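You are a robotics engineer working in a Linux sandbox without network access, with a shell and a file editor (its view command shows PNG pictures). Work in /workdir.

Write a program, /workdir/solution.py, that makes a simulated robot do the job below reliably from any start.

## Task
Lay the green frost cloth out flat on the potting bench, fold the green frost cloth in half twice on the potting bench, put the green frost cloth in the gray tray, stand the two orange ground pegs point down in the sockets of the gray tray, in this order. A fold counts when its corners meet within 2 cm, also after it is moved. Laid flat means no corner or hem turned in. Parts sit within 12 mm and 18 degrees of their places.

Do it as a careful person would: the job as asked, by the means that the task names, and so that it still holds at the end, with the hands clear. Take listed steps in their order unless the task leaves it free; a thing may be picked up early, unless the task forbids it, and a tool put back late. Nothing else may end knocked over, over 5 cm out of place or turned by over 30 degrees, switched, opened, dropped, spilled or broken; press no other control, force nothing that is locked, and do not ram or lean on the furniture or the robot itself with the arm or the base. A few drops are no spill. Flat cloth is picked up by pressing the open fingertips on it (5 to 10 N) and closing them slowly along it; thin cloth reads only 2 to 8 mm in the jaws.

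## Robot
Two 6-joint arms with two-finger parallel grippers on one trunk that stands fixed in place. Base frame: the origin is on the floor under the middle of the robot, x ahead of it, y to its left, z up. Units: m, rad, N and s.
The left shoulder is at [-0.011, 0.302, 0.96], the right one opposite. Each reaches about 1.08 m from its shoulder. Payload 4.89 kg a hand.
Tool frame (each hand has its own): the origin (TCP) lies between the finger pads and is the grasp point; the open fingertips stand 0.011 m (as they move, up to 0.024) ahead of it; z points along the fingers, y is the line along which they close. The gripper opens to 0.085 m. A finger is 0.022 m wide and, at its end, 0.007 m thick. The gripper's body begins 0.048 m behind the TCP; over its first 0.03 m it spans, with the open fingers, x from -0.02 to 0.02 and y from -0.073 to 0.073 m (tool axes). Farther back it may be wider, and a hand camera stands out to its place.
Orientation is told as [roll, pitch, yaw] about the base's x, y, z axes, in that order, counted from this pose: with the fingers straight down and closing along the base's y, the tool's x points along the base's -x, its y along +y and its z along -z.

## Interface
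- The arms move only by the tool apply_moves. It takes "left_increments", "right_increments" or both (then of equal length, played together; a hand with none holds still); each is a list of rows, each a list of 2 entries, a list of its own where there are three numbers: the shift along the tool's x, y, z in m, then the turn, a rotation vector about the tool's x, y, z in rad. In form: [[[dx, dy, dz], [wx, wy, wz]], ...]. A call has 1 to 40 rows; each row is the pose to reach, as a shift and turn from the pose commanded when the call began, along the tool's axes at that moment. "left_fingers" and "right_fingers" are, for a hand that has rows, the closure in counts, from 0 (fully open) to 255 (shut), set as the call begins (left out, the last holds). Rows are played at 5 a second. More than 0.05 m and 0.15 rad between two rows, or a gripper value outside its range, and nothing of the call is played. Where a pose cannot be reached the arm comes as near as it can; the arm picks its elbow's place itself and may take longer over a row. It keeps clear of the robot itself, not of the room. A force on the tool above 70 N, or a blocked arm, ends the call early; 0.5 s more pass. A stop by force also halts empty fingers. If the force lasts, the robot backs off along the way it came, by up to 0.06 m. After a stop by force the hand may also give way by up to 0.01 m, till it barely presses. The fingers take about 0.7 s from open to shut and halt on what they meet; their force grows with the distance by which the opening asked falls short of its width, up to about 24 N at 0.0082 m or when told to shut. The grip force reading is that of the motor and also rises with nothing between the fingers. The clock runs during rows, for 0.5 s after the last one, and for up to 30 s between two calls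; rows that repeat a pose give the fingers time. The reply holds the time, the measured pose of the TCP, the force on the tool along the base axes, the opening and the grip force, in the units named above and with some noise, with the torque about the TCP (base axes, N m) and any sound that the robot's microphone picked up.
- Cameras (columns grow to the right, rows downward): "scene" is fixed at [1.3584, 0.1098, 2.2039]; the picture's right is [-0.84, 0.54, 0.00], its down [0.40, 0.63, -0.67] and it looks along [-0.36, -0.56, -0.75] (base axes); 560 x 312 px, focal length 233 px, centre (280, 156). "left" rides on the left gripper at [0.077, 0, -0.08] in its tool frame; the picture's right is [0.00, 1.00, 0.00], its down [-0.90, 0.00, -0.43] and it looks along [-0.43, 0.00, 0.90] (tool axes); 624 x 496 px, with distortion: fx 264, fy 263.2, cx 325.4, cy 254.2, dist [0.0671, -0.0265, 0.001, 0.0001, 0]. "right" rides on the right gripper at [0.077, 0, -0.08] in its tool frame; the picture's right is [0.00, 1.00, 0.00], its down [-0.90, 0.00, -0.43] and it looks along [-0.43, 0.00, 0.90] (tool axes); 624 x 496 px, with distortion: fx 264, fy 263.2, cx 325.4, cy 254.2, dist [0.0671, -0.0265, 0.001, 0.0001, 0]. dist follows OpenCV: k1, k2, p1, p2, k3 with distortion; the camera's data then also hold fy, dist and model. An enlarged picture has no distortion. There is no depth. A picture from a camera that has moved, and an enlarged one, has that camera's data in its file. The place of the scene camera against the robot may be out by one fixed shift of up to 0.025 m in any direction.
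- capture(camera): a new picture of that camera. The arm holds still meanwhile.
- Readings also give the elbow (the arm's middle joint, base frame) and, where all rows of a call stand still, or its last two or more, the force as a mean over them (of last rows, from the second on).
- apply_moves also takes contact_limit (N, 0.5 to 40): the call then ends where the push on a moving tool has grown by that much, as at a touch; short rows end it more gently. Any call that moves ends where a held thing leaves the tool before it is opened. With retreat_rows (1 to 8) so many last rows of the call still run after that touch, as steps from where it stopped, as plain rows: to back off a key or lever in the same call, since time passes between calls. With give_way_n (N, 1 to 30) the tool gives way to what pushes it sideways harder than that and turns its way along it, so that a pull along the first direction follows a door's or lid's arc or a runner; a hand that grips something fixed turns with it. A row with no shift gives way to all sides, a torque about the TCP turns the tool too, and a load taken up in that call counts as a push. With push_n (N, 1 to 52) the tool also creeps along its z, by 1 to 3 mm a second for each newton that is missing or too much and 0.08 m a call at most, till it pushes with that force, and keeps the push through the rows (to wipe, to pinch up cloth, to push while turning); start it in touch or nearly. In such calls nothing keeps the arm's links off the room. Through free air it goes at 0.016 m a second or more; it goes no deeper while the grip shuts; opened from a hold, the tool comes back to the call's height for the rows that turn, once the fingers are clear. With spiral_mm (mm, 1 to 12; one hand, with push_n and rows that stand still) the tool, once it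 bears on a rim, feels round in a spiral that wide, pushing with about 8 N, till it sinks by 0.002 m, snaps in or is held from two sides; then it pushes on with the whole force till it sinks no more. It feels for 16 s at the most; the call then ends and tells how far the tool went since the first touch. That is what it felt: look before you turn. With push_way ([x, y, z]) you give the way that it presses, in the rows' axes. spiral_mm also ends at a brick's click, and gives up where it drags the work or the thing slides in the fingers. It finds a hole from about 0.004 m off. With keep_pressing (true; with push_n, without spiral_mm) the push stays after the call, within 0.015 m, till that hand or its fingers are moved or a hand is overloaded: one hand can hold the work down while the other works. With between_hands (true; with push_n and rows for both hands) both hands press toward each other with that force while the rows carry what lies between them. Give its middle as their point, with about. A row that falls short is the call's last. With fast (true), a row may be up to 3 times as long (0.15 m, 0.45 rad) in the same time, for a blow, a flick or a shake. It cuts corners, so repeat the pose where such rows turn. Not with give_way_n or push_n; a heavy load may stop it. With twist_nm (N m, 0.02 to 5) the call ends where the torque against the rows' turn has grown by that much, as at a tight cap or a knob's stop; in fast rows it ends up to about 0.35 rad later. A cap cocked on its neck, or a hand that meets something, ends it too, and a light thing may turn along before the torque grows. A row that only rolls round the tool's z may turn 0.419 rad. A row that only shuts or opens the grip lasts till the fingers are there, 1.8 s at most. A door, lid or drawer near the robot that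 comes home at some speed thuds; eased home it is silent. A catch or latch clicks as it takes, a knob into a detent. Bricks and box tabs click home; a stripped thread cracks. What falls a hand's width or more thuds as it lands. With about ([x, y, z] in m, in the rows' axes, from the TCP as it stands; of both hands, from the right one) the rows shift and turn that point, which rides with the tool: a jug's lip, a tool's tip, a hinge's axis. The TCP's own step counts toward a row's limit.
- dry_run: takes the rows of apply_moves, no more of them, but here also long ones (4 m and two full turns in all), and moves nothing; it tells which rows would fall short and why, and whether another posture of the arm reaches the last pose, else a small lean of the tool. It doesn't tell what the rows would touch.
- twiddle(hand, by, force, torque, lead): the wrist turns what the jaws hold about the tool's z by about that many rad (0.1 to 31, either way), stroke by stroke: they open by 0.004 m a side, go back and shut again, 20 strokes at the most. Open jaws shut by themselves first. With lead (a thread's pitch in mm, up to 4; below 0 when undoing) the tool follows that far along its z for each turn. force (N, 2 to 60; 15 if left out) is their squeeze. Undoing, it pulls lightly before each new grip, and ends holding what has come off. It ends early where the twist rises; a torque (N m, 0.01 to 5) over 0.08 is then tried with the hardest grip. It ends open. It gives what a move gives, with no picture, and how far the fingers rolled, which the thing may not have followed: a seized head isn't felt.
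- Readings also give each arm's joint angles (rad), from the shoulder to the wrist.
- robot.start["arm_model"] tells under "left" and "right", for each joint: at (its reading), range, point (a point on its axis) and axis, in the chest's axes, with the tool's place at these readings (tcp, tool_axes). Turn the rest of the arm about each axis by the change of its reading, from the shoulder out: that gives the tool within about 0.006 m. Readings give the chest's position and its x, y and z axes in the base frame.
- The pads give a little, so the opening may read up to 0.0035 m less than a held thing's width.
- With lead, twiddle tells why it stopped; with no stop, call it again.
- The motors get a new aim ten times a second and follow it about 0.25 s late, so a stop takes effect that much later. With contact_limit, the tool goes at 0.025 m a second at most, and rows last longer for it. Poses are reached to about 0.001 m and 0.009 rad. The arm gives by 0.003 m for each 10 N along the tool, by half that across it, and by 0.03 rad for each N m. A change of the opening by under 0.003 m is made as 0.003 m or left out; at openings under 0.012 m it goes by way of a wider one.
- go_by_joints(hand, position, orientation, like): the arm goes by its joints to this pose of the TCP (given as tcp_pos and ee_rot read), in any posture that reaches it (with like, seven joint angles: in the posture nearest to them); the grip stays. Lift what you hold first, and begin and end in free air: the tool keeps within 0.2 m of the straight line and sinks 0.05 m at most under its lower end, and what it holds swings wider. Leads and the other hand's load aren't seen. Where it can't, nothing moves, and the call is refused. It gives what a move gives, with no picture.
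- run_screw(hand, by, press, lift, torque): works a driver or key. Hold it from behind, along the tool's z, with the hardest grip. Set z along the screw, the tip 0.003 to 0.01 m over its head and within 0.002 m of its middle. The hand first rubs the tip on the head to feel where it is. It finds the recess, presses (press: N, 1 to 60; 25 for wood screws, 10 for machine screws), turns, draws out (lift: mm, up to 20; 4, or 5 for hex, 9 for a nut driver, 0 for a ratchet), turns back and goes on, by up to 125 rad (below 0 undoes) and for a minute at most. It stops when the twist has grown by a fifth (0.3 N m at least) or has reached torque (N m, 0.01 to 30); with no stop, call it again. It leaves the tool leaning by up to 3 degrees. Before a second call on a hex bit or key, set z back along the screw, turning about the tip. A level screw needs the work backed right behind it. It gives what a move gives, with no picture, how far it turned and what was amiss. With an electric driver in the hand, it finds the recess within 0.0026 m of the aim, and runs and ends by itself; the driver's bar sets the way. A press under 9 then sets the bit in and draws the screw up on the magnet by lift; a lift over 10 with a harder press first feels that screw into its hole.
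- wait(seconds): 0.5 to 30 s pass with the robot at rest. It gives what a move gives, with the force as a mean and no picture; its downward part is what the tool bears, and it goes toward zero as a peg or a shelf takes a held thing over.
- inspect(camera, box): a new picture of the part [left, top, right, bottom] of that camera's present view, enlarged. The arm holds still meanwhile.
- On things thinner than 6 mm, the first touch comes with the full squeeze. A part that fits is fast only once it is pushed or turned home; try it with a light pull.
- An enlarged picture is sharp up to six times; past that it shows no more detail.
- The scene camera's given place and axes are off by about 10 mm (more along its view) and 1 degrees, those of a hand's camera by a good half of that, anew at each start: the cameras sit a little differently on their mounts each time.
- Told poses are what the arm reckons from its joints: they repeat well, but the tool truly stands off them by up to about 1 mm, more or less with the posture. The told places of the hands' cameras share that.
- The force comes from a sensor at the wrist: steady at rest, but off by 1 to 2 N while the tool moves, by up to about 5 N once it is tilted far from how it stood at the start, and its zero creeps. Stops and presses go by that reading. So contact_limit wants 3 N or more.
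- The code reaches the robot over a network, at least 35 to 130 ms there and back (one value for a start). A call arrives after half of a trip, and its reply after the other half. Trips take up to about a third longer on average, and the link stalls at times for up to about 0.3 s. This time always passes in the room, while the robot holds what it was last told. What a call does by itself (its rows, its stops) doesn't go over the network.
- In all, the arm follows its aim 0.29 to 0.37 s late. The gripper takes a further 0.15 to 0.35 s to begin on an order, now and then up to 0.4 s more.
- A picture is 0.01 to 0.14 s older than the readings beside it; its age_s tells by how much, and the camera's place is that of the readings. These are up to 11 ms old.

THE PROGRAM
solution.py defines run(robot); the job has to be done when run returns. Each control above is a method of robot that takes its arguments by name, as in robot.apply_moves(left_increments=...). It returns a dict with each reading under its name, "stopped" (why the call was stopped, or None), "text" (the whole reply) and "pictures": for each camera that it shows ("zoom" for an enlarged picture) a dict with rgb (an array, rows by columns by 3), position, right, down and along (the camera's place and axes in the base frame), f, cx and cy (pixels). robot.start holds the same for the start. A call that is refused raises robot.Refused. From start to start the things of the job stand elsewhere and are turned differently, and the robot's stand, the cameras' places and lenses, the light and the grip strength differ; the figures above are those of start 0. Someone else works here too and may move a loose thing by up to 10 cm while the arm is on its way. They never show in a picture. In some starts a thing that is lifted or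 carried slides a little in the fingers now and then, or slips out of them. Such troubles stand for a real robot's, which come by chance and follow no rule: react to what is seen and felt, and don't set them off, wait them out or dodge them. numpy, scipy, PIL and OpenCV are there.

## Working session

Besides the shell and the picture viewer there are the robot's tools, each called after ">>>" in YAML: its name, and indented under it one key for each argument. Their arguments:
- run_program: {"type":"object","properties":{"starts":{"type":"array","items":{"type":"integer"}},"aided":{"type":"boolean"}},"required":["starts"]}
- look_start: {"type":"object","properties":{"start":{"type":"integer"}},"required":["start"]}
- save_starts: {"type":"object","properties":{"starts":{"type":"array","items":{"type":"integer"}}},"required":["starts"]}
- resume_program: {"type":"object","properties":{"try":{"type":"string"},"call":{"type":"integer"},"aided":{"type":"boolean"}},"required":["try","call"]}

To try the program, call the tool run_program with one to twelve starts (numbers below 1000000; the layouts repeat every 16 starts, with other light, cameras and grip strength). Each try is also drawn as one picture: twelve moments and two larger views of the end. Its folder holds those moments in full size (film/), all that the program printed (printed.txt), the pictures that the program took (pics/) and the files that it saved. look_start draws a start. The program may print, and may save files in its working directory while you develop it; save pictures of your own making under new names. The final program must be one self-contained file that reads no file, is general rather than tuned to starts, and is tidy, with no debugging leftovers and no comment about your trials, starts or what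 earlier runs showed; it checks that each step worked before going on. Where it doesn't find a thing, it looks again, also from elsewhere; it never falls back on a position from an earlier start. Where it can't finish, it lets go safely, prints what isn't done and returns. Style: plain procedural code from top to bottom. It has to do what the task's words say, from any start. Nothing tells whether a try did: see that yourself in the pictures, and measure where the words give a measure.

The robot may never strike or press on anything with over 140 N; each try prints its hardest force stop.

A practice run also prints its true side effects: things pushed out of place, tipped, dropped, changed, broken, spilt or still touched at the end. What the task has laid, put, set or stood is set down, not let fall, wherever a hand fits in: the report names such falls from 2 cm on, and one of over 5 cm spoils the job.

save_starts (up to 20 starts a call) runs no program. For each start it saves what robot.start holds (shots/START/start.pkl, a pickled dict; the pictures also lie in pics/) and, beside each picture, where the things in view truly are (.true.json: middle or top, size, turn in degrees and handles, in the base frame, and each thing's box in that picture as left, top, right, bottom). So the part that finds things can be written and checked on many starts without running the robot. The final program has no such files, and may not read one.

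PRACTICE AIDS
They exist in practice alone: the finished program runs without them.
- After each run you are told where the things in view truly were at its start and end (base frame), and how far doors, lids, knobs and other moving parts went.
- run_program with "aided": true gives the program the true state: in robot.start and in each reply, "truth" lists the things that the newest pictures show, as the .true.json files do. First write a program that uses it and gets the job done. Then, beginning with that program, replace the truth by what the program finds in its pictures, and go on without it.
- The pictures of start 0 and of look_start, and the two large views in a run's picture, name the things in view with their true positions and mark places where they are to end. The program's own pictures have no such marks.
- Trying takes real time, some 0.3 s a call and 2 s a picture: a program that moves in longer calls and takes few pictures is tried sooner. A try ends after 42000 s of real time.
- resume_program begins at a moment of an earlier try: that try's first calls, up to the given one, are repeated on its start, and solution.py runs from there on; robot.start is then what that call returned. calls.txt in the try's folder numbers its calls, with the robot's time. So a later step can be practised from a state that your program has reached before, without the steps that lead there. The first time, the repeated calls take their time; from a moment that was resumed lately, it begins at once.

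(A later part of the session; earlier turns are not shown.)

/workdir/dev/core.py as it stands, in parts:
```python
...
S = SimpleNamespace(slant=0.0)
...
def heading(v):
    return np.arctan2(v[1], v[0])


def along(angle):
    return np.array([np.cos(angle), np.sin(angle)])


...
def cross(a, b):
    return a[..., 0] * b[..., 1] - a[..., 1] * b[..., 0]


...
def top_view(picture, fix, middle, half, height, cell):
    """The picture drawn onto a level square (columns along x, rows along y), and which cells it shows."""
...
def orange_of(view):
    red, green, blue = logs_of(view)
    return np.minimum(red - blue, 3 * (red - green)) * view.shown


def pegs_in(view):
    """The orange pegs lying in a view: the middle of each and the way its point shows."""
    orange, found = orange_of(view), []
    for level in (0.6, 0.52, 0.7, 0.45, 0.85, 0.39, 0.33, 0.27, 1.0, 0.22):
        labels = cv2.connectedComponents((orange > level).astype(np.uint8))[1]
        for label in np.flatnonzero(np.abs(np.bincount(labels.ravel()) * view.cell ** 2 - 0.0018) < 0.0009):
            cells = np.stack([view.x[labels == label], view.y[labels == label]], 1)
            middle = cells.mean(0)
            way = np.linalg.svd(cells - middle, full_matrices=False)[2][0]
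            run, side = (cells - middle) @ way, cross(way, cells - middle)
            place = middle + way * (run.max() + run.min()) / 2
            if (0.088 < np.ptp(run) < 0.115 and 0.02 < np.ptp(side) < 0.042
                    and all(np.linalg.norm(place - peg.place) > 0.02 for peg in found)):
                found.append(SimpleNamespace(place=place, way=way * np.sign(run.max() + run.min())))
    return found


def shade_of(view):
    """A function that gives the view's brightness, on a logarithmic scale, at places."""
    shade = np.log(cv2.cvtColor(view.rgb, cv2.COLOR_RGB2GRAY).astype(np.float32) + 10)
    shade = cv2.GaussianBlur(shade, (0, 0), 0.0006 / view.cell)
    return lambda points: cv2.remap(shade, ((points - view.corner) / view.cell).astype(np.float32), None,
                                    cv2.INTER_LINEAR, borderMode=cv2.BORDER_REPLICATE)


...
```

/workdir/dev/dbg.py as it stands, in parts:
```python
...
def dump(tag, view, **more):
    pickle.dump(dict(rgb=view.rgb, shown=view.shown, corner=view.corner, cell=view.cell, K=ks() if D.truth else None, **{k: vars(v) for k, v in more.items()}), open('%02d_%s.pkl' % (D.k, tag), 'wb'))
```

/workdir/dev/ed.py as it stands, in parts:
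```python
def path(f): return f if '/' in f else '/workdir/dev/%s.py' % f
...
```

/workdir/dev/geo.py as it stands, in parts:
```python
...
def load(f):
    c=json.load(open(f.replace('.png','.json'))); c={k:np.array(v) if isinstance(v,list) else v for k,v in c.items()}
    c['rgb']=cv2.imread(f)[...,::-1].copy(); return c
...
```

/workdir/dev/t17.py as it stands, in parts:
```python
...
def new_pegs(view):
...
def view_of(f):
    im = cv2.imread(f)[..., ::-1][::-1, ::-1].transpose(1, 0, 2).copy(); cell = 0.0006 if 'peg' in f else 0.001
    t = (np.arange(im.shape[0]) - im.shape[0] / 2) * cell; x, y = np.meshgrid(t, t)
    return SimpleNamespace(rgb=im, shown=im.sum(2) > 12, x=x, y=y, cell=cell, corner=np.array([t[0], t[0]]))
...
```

```bash
cd /workdir; cat > dev/t18.py <<'P'
exec(open('/workdir/dev/t17.py').read().split("if __name__")[0])
def peg_fits(cells, cell):
    """For each way that a peg may show, how well and where its shape fits a patch."""
    inner = np.zeros((58, 24), np.float32)
    inner[5:13, 6:18], inner[5:45, 9:15], inner[5:53, 11:13] = 1, 1, 1
    shape = inner - 0.7 * (1 - cv2.dilate(inner, np.ones((3, 3))))
    for way in along(np.arange(90) * np.pi / 45).T:
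        axes = np.array([way, (-way[1], way[0])])
        spots = cells @ axes.T
        origin = spots.min(0) - (0.03, 0.03)
        counts = np.histogram2d(*((spots - origin) / 0.002).T, bins=[np.arange(n) for n in np.ptp(spots, axis=0) / 0.002 + (70, 40)])[0]
        merits = cv2.matchTemplate(counts.astype(np.float32), shape, cv2.TM_CCORR) * (cell / 0.002) ** 2 / inner.sum()
        at = np.unravel_index(merits.argmax(), merits.shape)
        yield SimpleNamespace(place=(origin + 0.002 * np.add(at, (29, 12))) @ axes, way=way, merit=merits[at])
def tpl_pegs(view, least=0.55):
    orange, fits, found = orange_of(view), [], []
    for level in (0.22, 0.27, 0.33, 0.39, 0.45, 0.52, 0.6, 0.7, 0.85, 1.0):
        labels = cv2.connectedComponents((orange > level).astype(np.uint8))[1]
        for label in np.flatnonzero(np.abs(np.bincount(labels.ravel()) * view.cell ** 2 - 0.003) < 0.0021):
            fits += peg_fits(np.stack([view.x[labels == label], view.y[labels == label]], 1), view.cell)
    for fit in sorted(fits, key=lambda fit: -fit.merit):
        if fit.merit > least and all(abs(cross(peg.way, fit.place - peg.place)) > 0.012 or np.linalg.norm(fit.place - peg.place) > 0.06 for peg in found):
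            found.append(fit)
    return found
if __name__ == '__main__':
    from multiprocessing import Pool
    fs = sorted(glob.glob('runs/0[689]*/*_kit.jpg') + glob.glob('runs/0[689]*/*_peg.jpg'))
    def job(f):
        v = view_of(f); t = time.process_time(); b = tpl_pegs(v); return f, new_pegs(v), b, time.process_time() - t
    M = []
    with Pool(4) as P: out = P.map(job, fs)
    for f, a, b, t in out:
        for p in a:
            q = min(b, key=lambda q: np.linalg.norm(q.place - p.place), default=None)
            if q is None or np.linalg.norm(q.place - p.place) > 0.008 or q.way @ p.way < 0.98: print('OLD ONLY', f[5:], p.place.round(3), p.way.round(1), p.lv, q and (q.place.round(3), q.way.round(1), round(float(q.merit), 2)))
            else: M.append((q.merit, (q.place - p.place) @ p.way, cross(p.way, q.place - p.place), cross(p.way, q.way)))
        for q in b:
            if all(np.linalg.norm(q.place - p.place) > 0.008 for p in a): print('   new only', f[5:], q.place.round(3), q.way.round(1), round(float(q.merit), 2))
    print(np.percentile(M, [0, 2, 10, 50, 90, 100], axis=0).round(4), np.percentile([o[3] for o in out], [50, 100]))
P
nproc; python3 dev/t18.py 2>&1 | cut -c1-150 | awk '/new only/{n++; if(n>45) next} {print} END{print n}' | head -90
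```

```text
2
   new only 062_start0/62_kit.jpg [-0.131  0.161] [ 0. -1.] 0.76
   new only 062_start0/65_kit.jpg [-0.132  0.171] [ 0. -1.] 0.79
   new only 062_start0/68_kit.jpg [-0.132  0.191] [0. 1.] 0.76
   new only 062_start0/68_kit.jpg [-0.193  0.225] [ 1.  -0.1] 0.56
   new only 062_start10/48_kit.jpg [-0.011  0.125] [1.  0.1] 0.73
   new only 062_start11/49_kit.jpg [-0.164  0.1  ] [0. 1.] 0.59
   new only 062_start11/55_kit.jpg [ 0.047 -0.09 ] [ 0.8 -0.6] 0.58
   new only 062_start11/55_kit.jpg [-0.164  0.101] [0. 1.] 0.56
OLD ONLY 062_start8/47_kit.jpg [-0.053  0.001] [-0. -1.] 0.6 (array([-0.052,  0.001]), array([0., 1.]), 0.94)
   new only 062_start8/50_peg.jpg [-0.019  0.03 ] [-0. -1.] 0.59
OLD ONLY 089_start21/69_kit.jpg [-0.069 -0.07 ] [-0.  1.] 0.45 (array([-0.067,  0.067]), array([-0., -1.]), 0.95)
   new only 089_start21/70_peg.jpg [0.051 0.015] [-0.2 -1. ] 0.59
   new only 089_start21/72_kit.jpg [-0.032  0.125] [-1.   0.1] 0.76
   new only 089_start21/74_kit.jpg [-0.015 -0.009] [0.2 1. ] 0.59
   new only 089_start21/79_kit.jpg [-0.062 -0.003] [-0.  1.] 0.68
   new only 089_start21/79_kit.jpg [-0.017 -0.079] [-0.2  1. ] 0.61
   new only 089_start21/79_kit.jpg [ 0.015 -0.068] [-0.9  0.5] 0.58
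   new only 089_start27/66_kit.jpg [-0.09  -0.019] [-0.1 -1. ] 0.64
   new only 089_start27/68_kit.jpg [-0.087 -0.013] [-0.2 -1. ] 0.65
   new only 089_start27/68_kit.jpg [-0.047  0.122] [-1.  0.] 0.63
   new only 089_start27/70_kit.jpg [-0.045  0.123] [-1.  0.] 0.7
   new only 089_start27/71_peg.jpg [-0.026 -0.077] [ 0. -1.] 0.65
OLD ONLY 089_start27/72_kit.jpg [-0.043  0.122] [ 1. -0.] 0.27 (array([-0.045,  0.123]), array([-1.,  0.]), 0.71)
OLD ONLY 089_start27/74_kit.jpg [-0.041  0.122] [-1.  0.] 0.22 (array([-0.062,  0.124]), array([-1. , -0.1]), 0.6)
   new only 089_start27/74_kit.jpg [-0.062  0.124] [-1.  -0.1] 0.6
   new only 089_start27/75_peg.jpg [ 0.03  -0.057] [-1.  -0.1] 0.59
   new only 089_start27/77_kit.jpg [-0.088 -0.033] [-0.  1.] 0.72
   new only 089_start27/77_kit.jpg [-0.047  0.123] [-1.  0.] 0.66
   new only 089_start27/77_kit.jpg [-0.089 -0.094] [ 0. -1.] 0.6
OLD ONLY 089_start27/79_kit.jpg [-0.044  0.123] [1. 0.] 0.27 (array([-0.064,  0.122]), array([-1. , -0.1]), 0.7)
   new only 089_start27/79_kit.jpg [-0.064  0.122] [-1.  -0.1] 0.7
   new only 089_start27/81_kit.jpg [-0.046  0.124] [-1.  0.] 0.62
   new only 089_start27/81_kit.jpg [-0.036 -0.079] [0. 1.] 0.61
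   new only 089_start27/83_kit.jpg [-0.086 -0.079] [0. 1.] 0.67
   new only 089_start27/83_kit.jpg [-0.09   0.015] [-0.2  1. ] 0.58
OLD ONLY 089_start27/85_kit.jpg [-0.045  0.123] [ 1. -0.] 0.27 (array([-0.064,  0.122]), array([-1. , -0.1]), 0.65)
   new only 089_start27/85_kit.jpg [-0.064  0.122] [-1.  -0.1] 0.65
   new only 089_start27/85_kit.jpg [-0.086 -0.092] [-0. -1.] 0.58
OLD ONLY 089_start27/87_kit.jpg [-0.045  0.123] [ 1. -0.] 0.27 (array([-0.066,  0.121]), array([-1. , -0.1]), 0.67)
   new only 089_start27/87_kit.jpg [-0.087 -0.079] [0. 1.] 0.8
   new only 089_start27/87_kit.jpg [-0.066  0.121] [-1.  -0.1] 0.67
   new only 089_start27/89_kit.jpg [-0.09   0.009] [-0.2  1. ] 0.66
   new only 089_start27/89_kit.jpg [-0.09  -0.111] [-0.1 -1. ] 0.65
   new only 089_start27/89_kit.jpg [-0.044  0.124] [-1.  0.] 0.62
   new only 089_start27/91_kit.jpg [-0.087 -0.092] [-0. -1.] 0.58
   new only 089_start27/93_kit.jpg [-0.085 -0.092] [ 0. -1.] 0.69
   new only 089_start27/93_kit.jpg [-0.046  0.122] [-1.   0.1] 0.62
   new only 089_start29/77_kit.jpg [-0.129  0.056] [-0.1 -1. ] 0.7
   new only 089_start29/77_kit.jpg [-0.129  0.177] [-0.  1.] 0.69
   new only 089_start29/78_peg.jpg [-0.069  0.033] [-0.3 -1. ] 0.57
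   new only 089_start29/82_kit.jpg [-0.129  0.177] [-0.  1.] 0.72
   new only 089_start29/82_kit.jpg [-0.129  0.073] [-0.  1.] 0.64
OLD ONLY 091_start40/142_kit.jpg [-0.069 -0.067] [-0. -1.] 0.52 (array([-0.069, -0.069]), array([-0.,  1.]), 0.88)
OLD ONLY 091_start43/107_kit.jpg [-0.069 -0.07 ] [-0.  1.] 0.39 (array([-0.036, -0.224]), array([ 0.1, -1. ]), 0.77)
OLD ONLY 091_start43/111_kit.jpg [-0.069 -0.07 ] [-0.  1.] 0.39 (array([-0.036, -0.224]), array([ 0.1, -1. ]), 0.76)
OLD ONLY 091_start43/113_kit.jpg [-0.064 -0.01 ] [ 0. -1.] 0.45 (array([-0.064, -0.01 ]), array([0., 1.]), 0.83)
OLD ONLY 091_start43/115_kit.jpg [-0.064 -0.01 ] [ 0. -1.] 0.39 (array([-0.038,  0.121]), array([-1.,  0.]), 0.7)
OLD ONLY 091_start46/96_kit.jpg [-0.003  0.007] [ 0.1 -1. ] 0.22 (array([-0.069, -0.005]), array([-0.1, -1. ]), 0.79)
[[ 5.501e-01 -3.400e-03 -2.000e-03 -8.000e-02]
 [ 6.068e-01 -2.300e-03 -1.700e-03 -4.000e-02]
 [ 6.781e-01 -1.000e-03 -7.000e-04 -3.620e-02]
 [ 9.590e-01  4.000e-04  0.000e+00 -2.670e-02]
 [ 9.675e-01  1.500e-03  5.000e-04  3.640e-02]
 [ 9.862e-01  7.000e-03  1.800e-03  6.500e-02]] [0.50783018 0.85535043]
145
```

```bash
cd /workdir; cat > dev/t19.py <<'P'
exec(open('/workdir/dev/t17.py').read().split("if __name__")[0])
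def ridge_pegs(view, least=0.45):
    """The orange pegs lying in a view, the likeliest first: the middle of each and the way its point shows."""
    orange = cv2.resize(orange_of(view), None, fx=view.cell / 0.002, fy=view.cell / 0.002, interpolation=cv2.INTER_AREA)
    ways, merits = along(np.arange(90) * np.pi / 45).T, []
    for way in ways:
        def at(run, side):
            x, y = (run * way + side * np.array([-way[1], way[0]])) / 0.002
            return cv2.warpAffine(orange, np.float32([[1, 0, -x], [0, 1, -y]]), orange.shape[::-1])

        def over(spot, *others):
            return np.tanh((at(*spot) - np.max([at(*other) for other in others], axis=0)) / 0.06)

        shaft = np.mean([over((run, 0), (run, 0.012), (run, -0.012)) for run in np.linspace(-0.02, 0.035, 5)], axis=0)
        head = np.mean([over((-0.04, side), (-0.022, 1.2 * side), (-0.056, side), (-0.04, 2.2 * side)) for side in (0.009, -0.009)], axis=0)
        merits.append(cv2.GaussianBlur((shaft + head) / 2, (0, 0), 1.0))
    best, found = np.max(merits, axis=0), []
    for row, column in np.argwhere((best > least) & (best == cv2.dilate(best, np.ones((13, 13))))):
        found.append(SimpleNamespace(place=view.corner + 0.002 * np.array([column, row]) + 0.001 - view.cell / 2, merit=best[row, column],
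                                     way=ways[np.argmax([merit[row, column] for merit in merits])]))
    return sorted(found, key=lambda peg: -peg.merit)
if __name__ == '__main__':
    from multiprocessing import Pool
    cv2.setNumThreads(1)
    fs = sorted(glob.glob('runs/0[689]*/*_kit.jpg') + glob.glob('runs/0[689]*/*_peg.jpg'))
    def job(f):
        v = view_of(f); t = time.process_time(); b = ridge_pegs(v); return f, new_pegs(v), b, time.process_time() - t
    M = []
    with Pool(2) as P: out = P.map(job, fs)
    import pickle; pickle.dump(out, open('/tmp/pegs.pkl', 'wb'))
    for f, a, b, t in out:
        for p in a:
            q = min(b, key=lambda q: np.linalg.norm(q.place - p.place), default=None)
            if q is None or np.linalg.norm(q.place - p.place) > 0.008 or q.way @ p.way < 0.98: print('OLD ONLY', f[5:], p.place.round(3), p.way.round(1), p.lv, q and np.linalg.norm(q.place - p.place) < 0.03 and (q.place.round(3), q.way.round(1), round(float(q.merit), 2)))
            else: M.append((q.merit, (q.place - p.place) @ p.way, cross(p.way, q.place - p.place), cross(p.way, q.way)))
        for q in b:
            if all(np.linalg.norm(q.place - p.place) > 0.008 for p in a) and q.merit > 0.6: print('   new only', f[5:], q.place.round(3), q.way.round(1), round(float(q.merit), 2))
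    np.set_printoptions(suppress=True); print(np.percentile(M, [0, 2, 10, 50, 90, 100], axis=0).round(4), np.percentile([o[3] for o in out], [50, 100]))
P
time python3 dev/t19.py 2>&1 | cut -c1-130 | awk '/new only/{n++; if(n>50) next} {print} END{print n}' | head -90
```

```text
   new only 062_start0/62_kit.jpg [-0.097 -0.128] [-0.8 -0.6] 0.64
   new only 062_start0/62_kit.jpg [ 0.161 -0.027] [1.  0.2] 0.62
   new only 062_start0/62_kit.jpg [-0.03   0.114] [1.  0.3] 0.62
   new only 062_start0/65_kit.jpg [ 0.159 -0.03 ] [1.  0.2] 0.73
   new only 062_start0/65_kit.jpg [-0.097 -0.126] [-0.8 -0.6] 0.63
   new only 062_start0/66_peg.jpg [-0.029 -0.057] [-0.8 -0.5] 0.61
   new only 062_start1/48_kit.jpg [-0.099 -0.123] [-0.8 -0.5] 0.66
   new only 062_start1/48_kit.jpg [-0.069 -0.041] [ 0. -1.] 0.61
OLD ONLY 062_start1/51_kit.jpg [-0.045  0.121] [-1.   0.1] 0.22 (array([-0.053,  0.122]), array([1. , 0.1]), 0.71)
   new only 062_start1/51_kit.jpg [-0.053  0.122] [1.  0.1] 0.71
   new only 062_start1/51_kit.jpg [-0.099 -0.123] [-0.8 -0.5] 0.67
   new only 062_start1/51_kit.jpg [-0.03  -0.115] [ 1.  -0.3] 0.63
   new only 062_start1/51_kit.jpg [0.019 0.066] [-0.6 -0.8] 0.62
   new only 062_start1/51_kit.jpg [0.073 0.068] [ 0.9 -0.5] 0.61
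   new only 062_start1/53_kit.jpg [-0.099 -0.123] [-0.8 -0.5] 0.67
   new only 062_start1/53_kit.jpg [0.019 0.066] [-0.6 -0.8] 0.66
   new only 062_start1/53_kit.jpg [0.081 0.107] [1.  0.2] 0.64
   new only 062_start1/53_kit.jpg [-0.03  -0.115] [ 1.  -0.3] 0.6
OLD ONLY 062_start1/55_kit.jpg [-0.044  0.121] [-1.   0.1] 0.22 (array([-0.053,  0.122]), array([1. , 0.1]), 0.73)
   new only 062_start1/55_kit.jpg [-0.053  0.122] [1.  0.1] 0.73
   new only 062_start1/55_kit.jpg [-0.099 -0.126] [-0.8 -0.5] 0.68
   new only 062_start1/55_kit.jpg [0.017 0.066] [-0.6 -0.8] 0.68
   new only 062_start1/55_kit.jpg [-0.03  -0.115] [ 1.  -0.3] 0.61
   new only 062_start1/57_kit.jpg [-0.053  0.122] [1.  0.1] 0.69
   new only 062_start1/57_kit.jpg [0.019 0.066] [-0.6 -0.8] 0.68
   new only 062_start1/57_kit.jpg [-0.099 -0.126] [-0.8 -0.5] 0.63
   new only 062_start1/57_kit.jpg [-0.03  -0.115] [ 1.  -0.3] 0.62
   new only 062_start1/59_kit.jpg [0.019 0.066] [-0.6 -0.8] 0.67
   new only 062_start1/59_kit.jpg [-0.099 -0.123] [-0.8 -0.5] 0.61
   new only 062_start1/59_kit.jpg [-0.03  -0.115] [ 1.  -0.3] 0.61
   new only 062_start1/60_peg.jpg [ 0.041 -0.047] [ 1.  -0.3] 0.67
   new only 062_start1/62_kit.jpg [ 0.031 -0.03 ] [0.2 1. ] 0.76
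   new only 062_start1/62_kit.jpg [ 0.035 -0.011] [-0. -1.] 0.63
   new only 062_start10/45_kit.jpg [-0.031  0.12 ] [0.9 0.3] 0.67
   new only 062_start10/45_kit.jpg [-0.174 -0.079] [ 0.3 -1. ] 0.66
   new only 062_start10/45_kit.jpg [-0.095 -0.126] [-0.8 -0.6] 0.64
   new only 062_start10/46_peg.jpg [-0.031  0.057] [-0.8  0.5] 0.68
   new only 062_start10/46_peg.jpg [-0.005  0.079] [-0.  1.] 0.63
   new only 062_start10/48_kit.jpg [-0.011  0.124] [1.  0.1] 0.79
   new only 062_start10/48_kit.jpg [-0.033  0.122] [-1.  0.] 0.68
   new only 062_start10/48_kit.jpg [-0.174 -0.079] [ 0.3 -1. ] 0.66
   new only 062_start10/48_kit.jpg [0.009 0.037] [-0.2 -1. ] 0.63
   new only 062_start10/48_kit.jpg [-0.095 -0.126] [-0.8 -0.6] 0.63
   new only 062_start10/49_peg.jpg [-0.057  0.037] [ 0.1 -1. ] 0.66
   new only 062_start10/49_peg.jpg [ 0.041 -0.049] [ 1.  -0.3] 0.64
   new only 062_start10/49_peg.jpg [-0.015 -0.079] [ 1.  -0.3] 0.6
   new only 062_start10/51_kit.jpg [-0.009  0.126] [1.  0.1] 0.75
   new only 062_start10/51_kit.jpg [ 0.011 -0.025] [-0.2  1. ] 0.71
   new only 062_start10/51_kit.jpg [-0.031  0.122] [-1.  0.] 0.68
   new only 062_start10/51_kit.jpg [0.011 0.056] [-0.7 -0.7] 0.62
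   new only 062_start10/51_kit.jpg [-0.174 -0.077] [ 0.3 -1. ] 0.61
   new only 062_start10/51_kit.jpg [-0.051  0.083] [-0.2 -1. ] 0.61
OLD ONLY 062_start14/44_kit.jpg [-0.019 -0.076] [-0.2  1. ] 0.27 (array([-0.013, -0.095]), array([-0.9, -0.4]), 0.48)
OLD ONLY 062_start8/47_kit.jpg [-0.053  0.001] [-0. -1.] 0.6 (array([-0.051,  0.   ]), array([0., 1.]), 0.97)
OLD ONLY 089_start21/69_kit.jpg [-0.069 -0.07 ] [-0.  1.] 0.45 False
OLD ONLY 089_start27/69_peg.jpg [-0.05   0.025] [ 0.1 -1. ] 0.33 False
OLD ONLY 089_start27/72_kit.jpg [-0.043  0.122] [ 1. -0.] 0.27 (array([-0.037,  0.12 ]), array([-1. ,  0.1]), 0.62)
OLD ONLY 089_start27/77_kit.jpg [-0.04  -0.078] [-0.1  1. ] 0.33 False
OLD ONLY 089_start27/83_kit.jpg [-0.044  0.123] [-1.  0.] 0.27 (array([-0.035,  0.124]), array([-1. ,  0.1]), 0.68)
OLD ONLY 089_start27/85_kit.jpg [-0.045  0.123] [ 1. -0.] 0.27 (array([-0.039,  0.122]), array([-1.,  0.]), 0.71)
OLD ONLY 089_start27/87_kit.jpg [-0.045  0.123] [ 1. -0.] 0.27 (array([-0.037,  0.122]), array([-1. ,  0.1]), 0.66)
OLD ONLY 089_start29/83_peg.jpg [0.034 0.032] [-0. -1.] 0.39 False
OLD ONLY 091_start40/142_kit.jpg [-0.069 -0.067] [-0. -1.] 0.52 (array([-0.069, -0.064]), array([-0.,  1.]), 0.93)
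OLD ONLY 091_start43/107_kit.jpg [-0.069 -0.07 ] [-0.  1.] 0.39 (array([-0.069, -0.062]), array([0., 1.]), 0.46)
OLD ONLY 091_start43/111_kit.jpg [-0.069 -0.07 ] [-0.  1.] 0.39 False
OLD ONLY 091_start43/113_kit.jpg [-0.064 -0.01 ] [ 0. -1.] 0.45 (array([-0.065, -0.011]), array([-0.,  1.]), 0.86)
OLD ONLY 091_start43/114_peg.jpg [0.045 0.03 ] [-0.1  1. ] 0.33 (array([0.037, 0.037]), array([0.9, 0.4]), 0.47)
OLD ONLY 091_start43/115_kit.jpg [-0.064 -0.01 ] [ 0. -1.] 0.39 (array([-0.065, -0.001]), array([-0.,  1.]), 0.51)
OLD ONLY 091_start46/96_kit.jpg [-0.003  0.007] [ 0.1 -1. ] 0.22 False
[[ 0.6269 -0.0077 -0.0032 -0.0569]
 [ 0.6829 -0.0059 -0.0015 -0.0431]
 [ 0.9026 -0.0024 -0.0009 -0.0371]
 [ 0.9931  0.      0.     -0.0284]
 [ 0.9948  0.0015  0.0009  0.0374]
 [ 0.9959  0.0055  0.0056  0.1304]] [0.51441442 1.99517055]
731
real	1m1.086s
user	1m36.758s
sys	0m2.063s
```

```bash
cd /workdir; sed -i 's/np.max(\[at(\*other) for other in others\], axis=0)/np.max([at(*other) for other in others], axis=0, initial=0.22)/; s/(shaft + head) \/ 2, (0, 0), 1.0/np.minimum(shaft, (shaft + head) \/ 2 + 0 * head) * (head > 0.2), (0, 0), 1.0/' dev/t19.py; python3 dev/t19.py 2>&1 | cut -c1-130 | grep -v "OLD ONLY 089_start27" | awk '/new only/{n++; if($NF<0.68) next} {print} END{print n}' | head -70
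```

```text
OLD ONLY 062_start1/51_kit.jpg [-0.045  0.121] [-1.   0.1] 0.22 False
OLD ONLY 062_start1/53_kit.jpg [-0.046  0.122] [-1.   0.1] 0.22 False
OLD ONLY 062_start1/55_kit.jpg [-0.044  0.121] [-1.   0.1] 0.22 False
OLD ONLY 062_start1/57_kit.jpg [-0.044  0.121] [-1.   0.1] 0.22 False
OLD ONLY 062_start1/59_kit.jpg [-0.046  0.121] [-1.   0.1] 0.22 False
OLD ONLY 062_start1/62_kit.jpg [-0.044  0.121] [-1.   0.1] 0.22 None
OLD ONLY 062_start14/44_kit.jpg [-0.019 -0.076] [-0.2  1. ] 0.27 None
OLD ONLY 062_start8/47_kit.jpg [-0.053  0.001] [-0. -1.] 0.6 (array([-0.051, -0.001]), array([0., 1.]), 0.96)
OLD ONLY 089_start21/69_kit.jpg [-0.069 -0.07 ] [-0.  1.] 0.45 False
   new only 089_start27/93_kit.jpg [-0.071  0.085] [ 0.2 -1. ] 0.72
OLD ONLY 089_start29/83_peg.jpg [0.034 0.032] [-0. -1.] 0.39 False
OLD ONLY 091_start40/142_kit.jpg [-0.069 -0.067] [-0. -1.] 0.52 (array([-0.069, -0.064]), array([-0.,  1.]), 0.91)
OLD ONLY 091_start43/107_kit.jpg [-0.069 -0.07 ] [-0.  1.] 0.39 None
OLD ONLY 091_start43/107_kit.jpg [-0.04   0.122] [-1.  0.] 0.22 None
OLD ONLY 091_start43/109_kit.jpg [-0.039  0.122] [-1.  0.] 0.22 False
OLD ONLY 091_start43/111_kit.jpg [-0.069 -0.07 ] [-0.  1.] 0.39 None
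OLD ONLY 091_start43/111_kit.jpg [-0.039  0.122] [-1.  0.] 0.22 None
OLD ONLY 091_start43/113_kit.jpg [-0.064 -0.01 ] [ 0. -1.] 0.45 (array([-0.064, -0.011]), array([0., 1.]), 0.84)
OLD ONLY 091_start43/114_peg.jpg [0.045 0.03 ] [-0.1  1. ] 0.33 False
OLD ONLY 091_start43/115_kit.jpg [-0.064 -0.01 ] [ 0. -1.] 0.39 False
OLD ONLY 091_start43/118_kit.jpg [-0.039  0.122] [-1.  0.] 0.22 None
OLD ONLY 091_start43/120_kit.jpg [-0.039  0.122] [-1.  0.] 0.22 None
OLD ONLY 091_start43/122_kit.jpg [-0.039  0.122] [-1.  0.] 0.22 None
OLD ONLY 091_start43/124_kit.jpg [-0.039  0.122] [-1.  0.] 0.22 None
OLD ONLY 091_start43/126_kit.jpg [-0.04   0.121] [-1.   0.1] 0.22 None
OLD ONLY 091_start43/128_kit.jpg [-0.039  0.122] [-1.  0.] 0.22 None
OLD ONLY 091_start43/130_kit.jpg [-0.039  0.122] [-1.  0.] 0.22 False
OLD ONLY 091_start43/132_kit.jpg [-0.038  0.123] [-1.  0.] 0.22 None
OLD ONLY 091_start43/134_kit.jpg [-0.039  0.121] [-1.  0.] 0.22 None
   new only 091_start46/100_kit.jpg [-0.074 -0.07 ] [-0.  1.] 0.97
   new only 091_start46/100_kit.jpg [-0.07  -0.004] [-0.1 -1. ] 0.96
   new only 091_start46/101_kit.jpg [-0.074 -0.07 ] [-0.  1.] 0.97
   new only 091_start46/101_kit.jpg [-0.07  -0.004] [-0.1 -1. ] 0.95
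   new only 091_start46/102_kit.jpg [-0.074 -0.07 ] [-0.  1.] 0.98
   new only 091_start46/102_kit.jpg [-0.07  -0.004] [-0.1 -1. ] 0.96
   new only 091_start46/104_kit.jpg [-0.069 -0.001] [-0.1 -1. ] 0.98
   new only 091_start46/104_kit.jpg [-0.073 -0.069] [-0.  1.] 0.96
   new only 091_start46/105_kit.jpg [-0.074 -0.07 ] [-0.  1.] 0.97
   new only 091_start46/105_kit.jpg [-0.07  -0.004] [-0.1 -1. ] 0.97
   new only 091_start46/106_kit.jpg [-0.074 -0.07 ] [-0.  1.] 0.97
   new only 091_start46/106_kit.jpg [-0.07  -0.004] [-0.1 -1. ] 0.96
   new only 091_start46/107_kit.jpg [-0.074 -0.07 ] [-0.  1.] 0.97
   new only 091_start46/107_kit.jpg [-0.07  -0.002] [-0.1 -1. ] 0.95
   new only 091_start46/108_kit.jpg [-0.074 -0.07 ] [-0.  1.] 0.97
   new only 091_start46/108_kit.jpg [-0.07  -0.004] [-0.1 -1. ] 0.95
OLD ONLY 091_start46/94_peg.jpg [-0.001 -0.   ] [-0. -1.] 0.39 (array([-0.005,  0.013]), array([0.3, 1. ]), 0.53)
   new only 091_start46/95_kit.jpg [-0.069 -0.001] [-0.1 -1. ] 0.98
   new only 091_start46/95_kit.jpg [-0.073 -0.069] [-0.  1.] 0.96
OLD ONLY 091_start46/96_kit.jpg [-0.003  0.007] [ 0.1 -1. ] 0.22 False
   new only 091_start46/96_kit.jpg [-0.074 -0.07 ] [-0.  1.] 0.98
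   new only 091_start46/96_kit.jpg [-0.07  -0.004] [-0.1 -1. ] 0.96
   new only 091_start46/97_kit.jpg [-0.074 -0.07 ] [-0.  1.] 0.97
   new only 091_start46/97_kit.jpg [-0.07  -0.004] [-0.1 -1. ] 0.96
   new only 091_start46/98_kit.jpg [-0.074 -0.07 ] [-0.  1.] 0.98
   new only 091_start46/98_kit.jpg [-0.07  -0.004] [-0.1 -1. ] 0.96
   new only 091_start46/99_kit.jpg [-0.074 -0.07 ] [-0.  1.] 0.97
   new only 091_start46/99_kit.jpg [-0.07  -0.004] [-0.1 -1. ] 0.97
[[ 0.4805 -0.0057 -0.0016 -0.0569]
 [ 0.7996 -0.0026 -0.0011 -0.0416]
 [ 0.9805 -0.0015 -0.0006 -0.0363]
 [ 0.99    0.      0.0001 -0.0266]
 [ 0.9912  0.0015  0.0009  0.0373]
 [ 0.9943  0.005   0.0016  0.0433]] [0.52454444 2.02245519]
52
```

```bash
cd /workdir; python3 - <<'P'
exec(open('/workdir/dev/t17.py').read().split("if __name__")[0])
top, bot = [], []
for f in '091_start46/94_peg 091_start43/107_kit 091_start43/114_peg 091_start43/115_kit 089_start21/69_kit 089_start29/83_peg'.split():
    v = view_of('runs/%s.jpg' % f); o = orange_of(v); im = v.rgb[..., ::-1]
    g = cv2.applyColorMap(np.clip(o * 255, 0, 255).astype(np.uint8), cv2.COLORMAP_TURBO)
    if 'kit' in f: im, g = im[110:370, 100:360], g[110:370, 100:360]
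    top.append(cv2.resize(im, (260, 260))); bot.append(cv2.resize(g, (260, 260)))
cv2.imwrite('dev/m.png', np.vstack([np.hstack(top), np.hstack(bot)]))
P
```

```text
(no output)
```

View /workdir/dev/m.png

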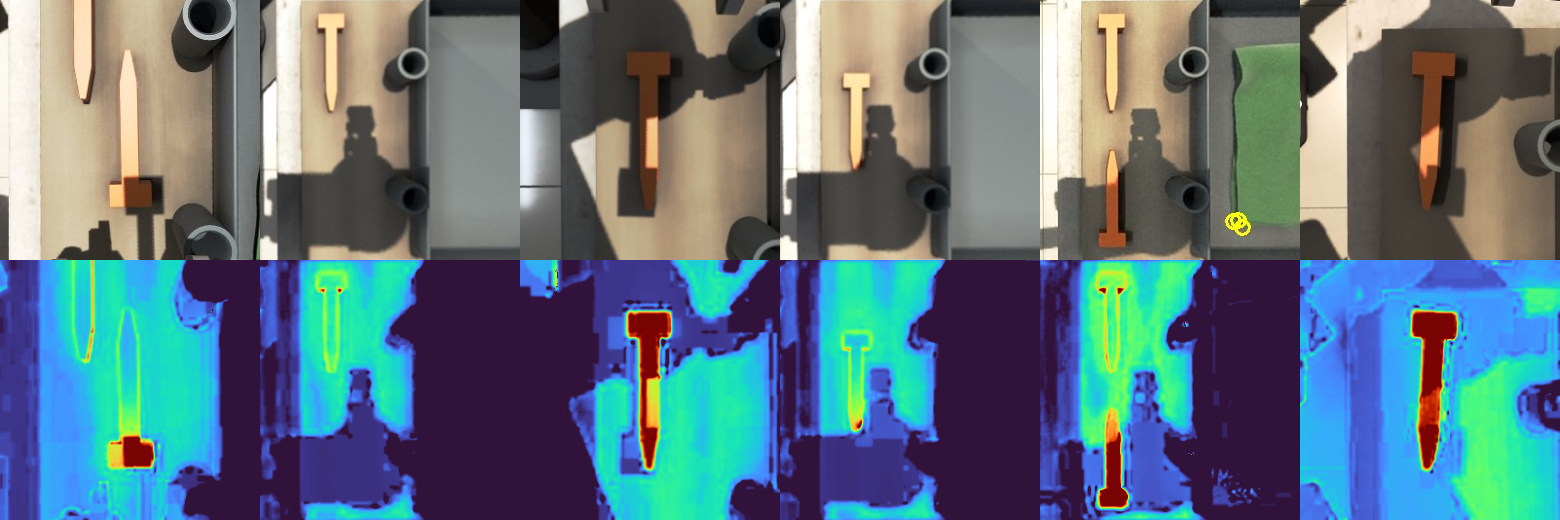

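```bash
cd /workdir; sed -i 's/orange = cv2.resize(orange_of(view), None/orange = cv2.resize(orange_of(view) * (1 + (view.rgb[..., 0] \/ np.float32(255)) ** 8), None/; s/initial=0.22/initial=0.3/' dev/t19.py; python3 dev/t19.py 2>&1 | cut -c1-130 | grep -vE "OLD ONLY 089_start27|0.12[123]\]|091_start46/(9[5-9]|10)" | awk '/new only/{n++; if($NF<0.6) next} {print} END{print n}' | head -50
```

```text
OLD ONLY 062_start11/53_peg.jpg [-0.053  0.029] [ 0.2 -1. ] 0.22 False
OLD ONLY 062_start14/44_kit.jpg [-0.019 -0.076] [-0.2  1. ] 0.27 None
OLD ONLY 062_start8/47_kit.jpg [-0.053  0.001] [-0. -1.] 0.6 (array([-0.053, -0.001]), array([0., 1.]), 0.99)
   new only 089_start21/75_peg.jpg [0.001 0.027] [-0.1 -1. ] 0.62
OLD ONLY 089_start29/83_peg.jpg [0.034 0.032] [-0. -1.] 0.39 False
   new only 091_start34/114_peg.jpg [0.003 0.023] [-0. -1.] 0.63
OLD ONLY 091_start40/142_kit.jpg [-0.069 -0.067] [-0. -1.] 0.52 (array([-0.069, -0.067]), array([0., 1.]), 0.99)
OLD ONLY 091_start43/113_kit.jpg [-0.064 -0.01 ] [ 0. -1.] 0.45 (array([-0.065, -0.009]), array([0., 1.]), 0.99)
OLD ONLY 091_start43/114_peg.jpg [0.045 0.03 ] [-0.1  1. ] 0.33 False
OLD ONLY 091_start43/115_kit.jpg [-0.064 -0.01 ] [ 0. -1.] 0.39 (array([-0.065, -0.011]), array([-0.,  1.]), 0.97)
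[[ 0.9658 -0.0034 -0.0016 -0.0569]
 [ 0.9709 -0.0029 -0.0011 -0.0433]
 [ 0.9855 -0.002  -0.0008 -0.0365]
 [ 0.9903  0.      0.0001 -0.0275]
 [ 0.992   0.0013  0.0009  0.0359]
 [ 0.9946  0.003   0.0017  0.0494]] [0.50119731 1.89505661]
2
```

```bash
cd /workdir; python3 - <<'P'
import sys; sys.path.insert(0,'dev'); from ed import *
cut('core', 'def pegs_in(view):', 'def shade_of(view):', '''def pegs_in(view):
    """The orange pegs lying in a view, each with its middle and the way its point shows. Sunlight makes them pale."""
    orange = orange_of(view) * (1 + (view.rgb[..., 0] / np.float32(255)) ** 8)
    orange = cv2.resize(orange, None, fx=view.cell / 0.002, fy=view.cell / 0.002, interpolation=cv2.INTER_AREA)

    def stands_out(way, *spots):
        shifts = np.array(spots) @ [way, (-way[1], way[0])] / 0.002
        inner, *outer = (cv2.warpAffine(orange, np.float32([[1, 0, -x], [0, 1, -y]]), orange.shape[::-1]) for x, y in shifts)
        return np.tanh((inner - np.max(outer, axis=0, initial=0.3)) / 0.06)

    best, angles = np.zeros_like(orange), np.zeros_like(orange)
    for angle in np.arange(120) * np.pi / 60:
        shaft = sum(stands_out(along(angle), (run, 0), (run, 0.012), (run, -0.012)) for run in np.linspace(-0.02, 0.035, 5)) / 5
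        head = sum(stands_out(along(angle), (-0.04, side), (-0.022, 1.2 * side), (-0.056, side), (-0.04, 2.2 * side))
                   for side in (0.009, -0.009)) / 2
        merit = cv2.GaussianBlur(np.minimum(shaft, (shaft + head) / 2), (0, 0), 1.0)
        best, angles = np.maximum(best, merit), np.where(merit > best, angle, angles)
    return [SimpleNamespace(place=view.corner + 0.002 * cell[::-1] + 0.001 - view.cell / 2, way=along(angles[tuple(cell)]), merit=best[tuple(cell)])
            for cell in np.argwhere((best > 0.72) & (best == cv2.dilate(best, np.ones((13, 13)))))]


''')
P
ls runs/091_start32/pics | head -12; cat runs/091_start32/pics/002_left.json | head -c 600
cat > dev/t20.py <<'P'
import glob, json, time, pickle
exec(open('/workdir/dev/core.py').read())
np.set_printoptions(suppress=True)
S.origin, S.axes = np.array([0, 0, 0.8]), np.eye(3)
def job(d):
    out = []
    f = sorted(glob.glob(d + '/pics/*_left.png'))[1]
    p = json.load(open(f[:-3] + 'json')); p['rgb'] = cv2.imread(f)[..., ::-1].copy(); t = time.process_time()
    pegs = pegs_in(top_view(p, np.zeros(6), (0.6, 0.0), 0.8, 0.022, 0.002))
    return d[5:], f[-12:], [(q.place.round(3).tolist(), round(float(np.degrees(heading(q.way)))), round(float(q.merit), 2)) for q in pegs], round(time.process_time() - t, 1)
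from multiprocessing import Pool
cv2.setNumThreads(1)
with Pool(2) as P:
    for r in P.map(job, sorted(glob.glob('runs/0[89][91]_*'))): print(*r)
P
python3 dev/t20.py
```

```text
000_left.json
000_left.png
000_right.json
000_right.png
000_scene.json
000_scene.png
002_left.json
002_left.png
009_left.json
009_left.png
010_right.json
010_right.png
{"position": [0.4226, 0.2508, 1.3504], "right": [0.0009, 1.0, -0.0024], "down": [0.9023, 0.0002, 0.4311], "along": [0.4311, -0.0026, -0.9023], "f": 264.0, "cx": 325.4, "cy": 254.2, "fy": 263.2, "dist": [0.0671, -0.0265, 0.001, 0.0001, 0], "model": "radial", "age_s": 0.095}multiprocessing.pool.RemoteTraceback: 
"""
Traceback (most recent call last):
  File "/workdir/dev/t20.py", line 7, in job
    f = sorted(glob.glob(d + '/pics/*_left.png'))[1]
        ~~~~~~~~~~~~~~~~~~~~~~~~~~~~~~~~~~~~~~~~~^^^
IndexError: list index out of range
"""

The above exception was the direct cause of the following exception:

Traceback (most recent call last):
  File "/workdir/dev/t20.py", line 14, in <module>
    for r in P.map(job, sorted(glob.glob('runs/0[89][91]_*'))): print(*r)
             ~~~~~^^^^^^^^^^^^^^^^^^^^^^^^^^^^^^^^^^^^^^^^^^^^
IndexError: list index out of range
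```

```bash
cd /workdir; sed -i "s#sorted(glob.glob('runs/0\[89\]\[91\]_\*'))#sorted(glob.glob('runs/089_*') + glob.glob('runs/091_*'))#" dev/t20.py; python3 dev/t20.py | cut -c1-150
```

```text
089_start16 002_left.png [([0.628, -0.1], 90, 0.99), ([0.63, 0.03], -90, 0.99)] 7.3
089_start17 002_left.png [([0.546, -0.284], 42, 0.99), ([0.39, -0.246], 42, 0.76), ([0.644, -0.194], -138, 0.98), ([0.352, -0.184], -129, 0.79), ([0.5
089_start19 002_left.png [([0.59, 0.132], 90, 0.99), ([0.592, 0.268], -90, 0.99)] 7.4
089_start21 002_left.png [([0.686, 0.126], 90, 0.99), ([0.686, 0.266], -90, 0.99)] 7.7
089_start23 002_left.png [([0.486, 0.128], 90, 0.99), ([0.486, 0.268], -90, 0.99)] 7.3
089_start24 002_left.png [([0.48, 0.232], 90, 0.99), ([0.48, 0.364], -90, 0.99)] 7.6
089_start25 002_left.png [([0.61, -0.22], 42, 0.98), ([0.444, -0.198], 48, 0.78), ([0.706, -0.126], -135, 0.99)] 7.5
089_start26 002_left.png [([0.492, 0.272], 90, 0.99), ([0.49, 0.414], -87, 0.99)] 8.0
089_start27 002_left.png [([0.286, 0.228], 90, 0.99), ([0.284, 0.372], -90, 0.99), ([1.112, 0.418], 9, 0.77)] 8.0
089_start29 002_left.png [([0.588, 0.074], 90, 0.99), ([0.59, 0.212], -90, 0.99)] 7.1
089_start30 002_left.png [([0.63, 0.17], 90, 0.99), ([0.63, 0.31], -90, 0.99)] 6.8
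089_start31 002_left.png [([0.438, 0.172], 90, 0.99), ([0.436, 0.312], -90, 0.99), ([1.306, 0.346], 6, 0.86)] 7.1
091_start32 002_left.png [([0.626, -0.122], 90, 0.99), ([0.628, 0.016], -90, 0.99)] 7.0
091_start33 002_left.png [([0.552, -0.292], 45, 0.98), ([0.652, -0.192], -135, 0.99)] 7.2
091_start34 002_left.png [([0.546, 0.184], 93, 0.99), ([0.544, 0.322], -90, 0.99)] 7.4
091_start35 002_left.png [([0.586, 0.132], 90, 0.99), ([0.586, 0.27], -90, 0.99)] 7.3
091_start37 002_left.png [([0.686, 0.134], 90, 0.99), ([0.686, 0.274], -90, 0.99)] 7.1
091_start39 002_left.png [([0.484, 0.14], 90, 0.99), ([0.484, 0.276], -90, 0.99)] 7.3
091_start40 002_left.png [([0.492, 0.232], 90, 0.99), ([0.492, 0.368], -90, 0.99), ([1.36, 0.414], 9, 0.8)] 7.4
091_start41 002_left.png [([0.62, -0.224], 42, 0.98), ([0.718, -0.13], -138, 0.98), ([0.59, -0.06], -135, 0.76)] 7.4
091_start42 002_left.png [([0.486, 0.272], 90, 0.99), ([0.486, 0.414], -90, 0.99)] 7.1
091_start43 002_left.png [([0.82, 0.226], -90, 0.78), ([0.288, 0.236], 90, 0.99), ([0.288, 0.374], -90, 0.99), ([1.088, 0.408], 9, 0.8)] 7.3
091_start45 002_left.png [([0.582, 0.078], 90, 0.99), ([0.584, 0.218], -90, 0.99)] 6.9
091_start46 002_left.png [([0.642, 0.18], 90, 0.99), ([0.644, 0.32], -90, 0.99)] 7.0
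```

```bash
cd /workdir; sed -i 's/(best > 0.72)/(best > 0.88)/; s/, merit=best\[tuple(cell)\])/)/' dev/core.py; grep -B3 -A6 -E "pinch (left|right) 0.0 0.0 " runs/091_start32/log.txt | grep -vE "over open" | cut -c1-170 | head -40; grep -hE -B2 "pinch (left|right) 0.0 0.0" runs/091_start{35,43,45}/log.txt runs/089_start29/log.txt | grep -E "0.0 0.0 |FLAT|STOP" | cut -c1-170; echo; grep -hE "FLAT|slide|STOP" runs/091_start41/log.txt | sed -n '4,16p' | cut -c1-200
```

```text
  242 area 0.97 gaps [3, 3, 6, 8] dent 6 T 0.97
  242 FLAT box [[-264,-222],[98,-194],[143,-646],[-230,-662]] sides [363. 455. 374. 441.] gaps [3, 3, 6, 8] dent 6 area 0.965
  255    pinch right 0.0 0.0023 k3 157 p4
  266    pinch left 0.0 0.0 k0 178 p3
  270 RESULT False
  276 area 0.93 gaps [3, 4, 6, 7] dent 9 T 0.94
  285    slide [ 0.069 -0.276] [0.053 0.008] [0.  0.2 0. ] [-3.5, -1.3, 6.1] p4
  289 area 0.97 gaps [4, 5, 4, 8] dent 6 T 0.98
--
  766    slide [-0.206 -0.417] [-0.032  0.   ] [ 0. -0.  0.] [2.6, -0.1, 5.7] p6
  782    pinch right 0.0 0.0026 k3 162 p3
  793    pinch left 0.0 0.0 k1 179 p4
  797 RESULT False
  803 area 0.93 gaps [0, 10, 6, 6] dent 16 T 0.94
  811    slide [ 0.079 -0.561] [ 0.035 -0.001] [-0.   0.2  0. ] [-2.2, 0.0, 4.7] p4
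  814 area 0.99 gaps [2, 7, 5, 5] dent 7 T 0.99
  814 FLAT box [[-248,-205],[113,-187],[148,-642],[-227,-656]] sides [362. 456. 375. 452.] gaps [2, 7, 5, 5] dent 7 area 0.986
  828    pinch right 0.0 0.0023 k3 163 p4
  839    pinch left 0.0 0.0 k1 173 p3
  842 RESULT False
  848 area 0.94 gaps [1, 6, 6, 6] dent 12 T 0.94
  856    slide [ 0.096 -0.615] [0.041 0.003] [0.  0.3 0. ] [-2.8, 0.3, 4.2] p3
  860 area 0.99 gaps [1, 9, 6, 5] dent 7 T 0.99
  860 FLAT box [[-243,-217],[120,-188],[170,-639],[-206,-669]] sides [364. 454. 377. 454.] gaps [1, 9, 6, 5] dent 7 area 0.988
  874    pinch right 0.0 0.0023 k3 163 p3
  884    pinch left 0.0 0.0 k1 164 p3
  888 RESULT False
  894 area 0.93 gaps [0, 7, 5, 6] dent 10 T 0.93
  905    slide [ 0.118 -0.614] [0.041 0.003] [-3.1 -0.4  0. ] [-3.2, 0.2, 5.5] p3
  910 area 0.98 gaps [1, 8, 6, 5] dent 7 T 0.99
  910 FLAT box [[-226,-222],[131,-187],[192,-637],[-185,-672]] sides [359. 454. 379. 452.] gaps [1, 8, 6, 5] dent 7 area 0.982
  920    pinch right 0.0 0.0026 k3 162 p5
  932    pinch left 0.0 0.0 k1 163 p3
  935 RESULT False
  941 area 0.92 gaps [0, 6, 5, 6] dent 8 T 0.93
  953    slide [ 0.14  -0.614] [0.042 0.004] [-3.1 -0.5  0. ] [-3.3, -0.6, 4.8] p3
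  958 area 0.98 gaps [1, 7, 6, 4] dent 7 T 0.99
--
  983    pinch right 0.0 0.0023 k3 162 p4
  994   STOP stopped in row 3 (left hand): the held thing left the tool; the commanded pose is now the measured one
  413 FLAT box [[-223,-170],[155,-183],[125,-638],[-237,-628]] sides [378. 456. 362. 458.] gaps [1, 9, 2, 5] dent 9 area 0.979
  426   STOP stopped in row 3 (right hand): the held thing left the tool; the commanded pose is now the measured one
  426    pinch right 0.0 0.0 k0 177 p5
  433 FLAT box [[-223,-171],[154,-184],[125,-639],[-236,-630]] sides [376. 456. 361. 459.] gaps [2, 8, 1, 5] dent 8 area 0.978
  985 FLAT box [[-216,-193],[160,-185],[172,-634],[-197,-649]] sides [376. 450. 370. 457.] gaps [2, 10, 3, 3] dent 7 area 0.989
 1257 FLAT box [[-242,-207],[119,-186],[139,-645],[-236,-662]] sides [362. 460. 376. 456.] gaps [4, 6, 11, 5] dent 8 area 0.985
  472 FLAT box [[-217,-184],[158,-183],[153,-640],[-212,-640]] sides [375. 456. 365. 456.] gaps [3, 11, 8, 2] dent 7 area 0.990
  493   STOP stopped in row 1 (right hand): the held thing left the tool; the commanded pose is now the measured one
  495    pinch right 0.0 0.0 k3 178 p3 7 9 9 35 1
  502 FLAT box [[-216,-183],[158,-184],[154,-640],[-204,-642]] sides [375. 457. 358. 459.] gaps [3, 10, 7, 3] dent 10 area 0.985
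  521 FLAT box [[-213,-186],[159,-184],[165,-634],[-205,-641]] sides [373. 450. 370. 455.] gaps [3, 7, 3, 5] dent 7 area 0.990
 1252 FLAT box [[-206,-199],[155,-186],[191,-630],[-181,-659]] sides [361. 446. 373. 461.] gaps [9, 8, 4, 10] dent 14 area 0.993
 1280   STOP stopped in row 3 (left hand): the held thing left the tool; the commanded pose is now the measured one
 1280    pinch left 0.0 0.0 k0 174 p4
 1303 FLAT box [[-201,-212],[148,-189],[216,-631],[-156,-661]] sides [350. 448. 374. 451.] gaps [8, 9, 5, 11] dent 13 area 0.971
  584 FLAT box [[-223,-203],[151,-194],[167,-639],[-201,-660]] sides [374. 445. 369. 457.] gaps [4, 3, 2, 10] dent 7 area 0.985
  597   STOP stopped in row 3 (right hand): the held thing left the tool; the commanded pose is now the measured one
  597    pinch right 0.0 0.0 k1 161
  612 FLAT box [[-220,-220],[150,-195],[191,-639],[-180,-666]] sides [371. 446. 372. 447.] gaps [4, 3, 4, 10] dent 9 area 0.972

  614    slide [ 0.025 -0.277] [0.084 0.013] [-0.  -0.2 -0.1] [-2.2, 1.9, 5.3] p4
  618 FLAT box [[-237,-155],[139,-186],[101,-638],[-271,-608]] sides [378. 453. 373. 455.] gaps [6, 3, 2, 4] dent 5 area 1.003
  627    slide [-0.22  -0.382] [-0.05  0.  ] [ 0. -0.  0.] [-9.0, 5.0, 26.3] p2 p3
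  644    slide [-0.22  -0.381] [-0.05  0.  ] [-0. -0.  0.] [1.9, -1.9, 5.6] p3 p2 p5
  658   STOP stopped in row 1 (right hand): the force on the tool passed its limit at 82 N (the readings are from after the
  662    slide [-0.22  -0.379] [-0.05  0.  ] [ 0. -0.  0.] [-0.2, 0.1, 0.7] p1 p1 p-10 p1 p19 p2 p4
  676   STOP stopped in row 1 (right hand): the force on the tool passed its limit at 119 N (the readings are from after th
  679    slide [-0.22  -0.379] [-0.05  0.  ] [-0. -0.  0.] [-1.6, 0.5, 14.6] p1 p2 p0 p13
  694   STOP stopped in row 1 (right hand): the force on the tool passed its limit at 82 N (the readings are from after the
  697    slide [-0.22  -0.379] [-0.05  0.  ] [ 0. -0.  0.] [-1.4, 0.7, 0.4] p2 p49 p1 p0 p-1 p6
  715    slide [-0.22  -0.379] [-0.05  0.  ] [-0. -0.  0.] [1.7, -1.6, 5.1] p5 p2 p5
 1050   STOP stopped in row 18 (left hand): the held thing left the tool; the commanded pose is now the measured one
 1208   STOP stopped in row 3 (left hand): the held thing left the tool; the commanded pose is now the measured one
```

```bash
cd /workdir; cat > dev/tips.py <<'P'
import sys, glob, re, cv2, numpy as np
# montage of the triangle views, with the tips listed and the span that followed
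ims = []
for d in sys.argv[1:]:
    L = open('runs/%s/log.txt' % d).read().split('\n'); fs = sorted(glob.glob('runs/%s/*_over.jpg' % d), key=lambda f: int(f.split('/')[-1].split('_')[0])); k = -1; last = 0
    for i, l in enumerate(L):
        if ' span ' in l: last = float(re.search(r'span (\S+)', l).group(1))
        if ' over open' in l:
            k += 1
            if i + 1 < len(L) and ' tips ' in L[i + 1]:
                rest = '\n'.join(L[i + 2:i + 14]); m = re.search(r'span (\S+)', rest); ks = re.findall(r'pinch right \S+ \S+ (k\d \d+)', rest.split(' span ')[0])
                im = cv2.imread(fs[k]); im = cv2.resize(im[int(im.shape[0] * 0.3):], (300, 194), interpolation=cv2.INTER_AREA)
                t = re.findall(r'np.float64\(([\d.]+)\), (?:np.float64\()?([-\d.]+)', L[i + 1])
                cv2.putText(im, '%s %s %.2f>%s' % (d[:3] + '/' + d[9:], L[i].split()[0], last, m and m.group(1)), (3, 13), 0, 0.45, (0, 0, 200), 1)
                cv2.putText(im, ' '.join('%s/%s' % x for x in t) + ' ' + ','.join(ks), (3, 28), 0, 0.42, (200, 0, 0), 1); ims.append(im)
while len(ims) % 5: ims.append(ims[0] * 0)
cv2.imwrite('dev/m.png', np.vstack([np.hstack(ims[i:i + 5]) for i in range(0, len(ims), 5)])); print(len(ims))
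P
python3 dev/tips.py 091_start39 091_start33 091_start42 091_start40
```

```text
35
```

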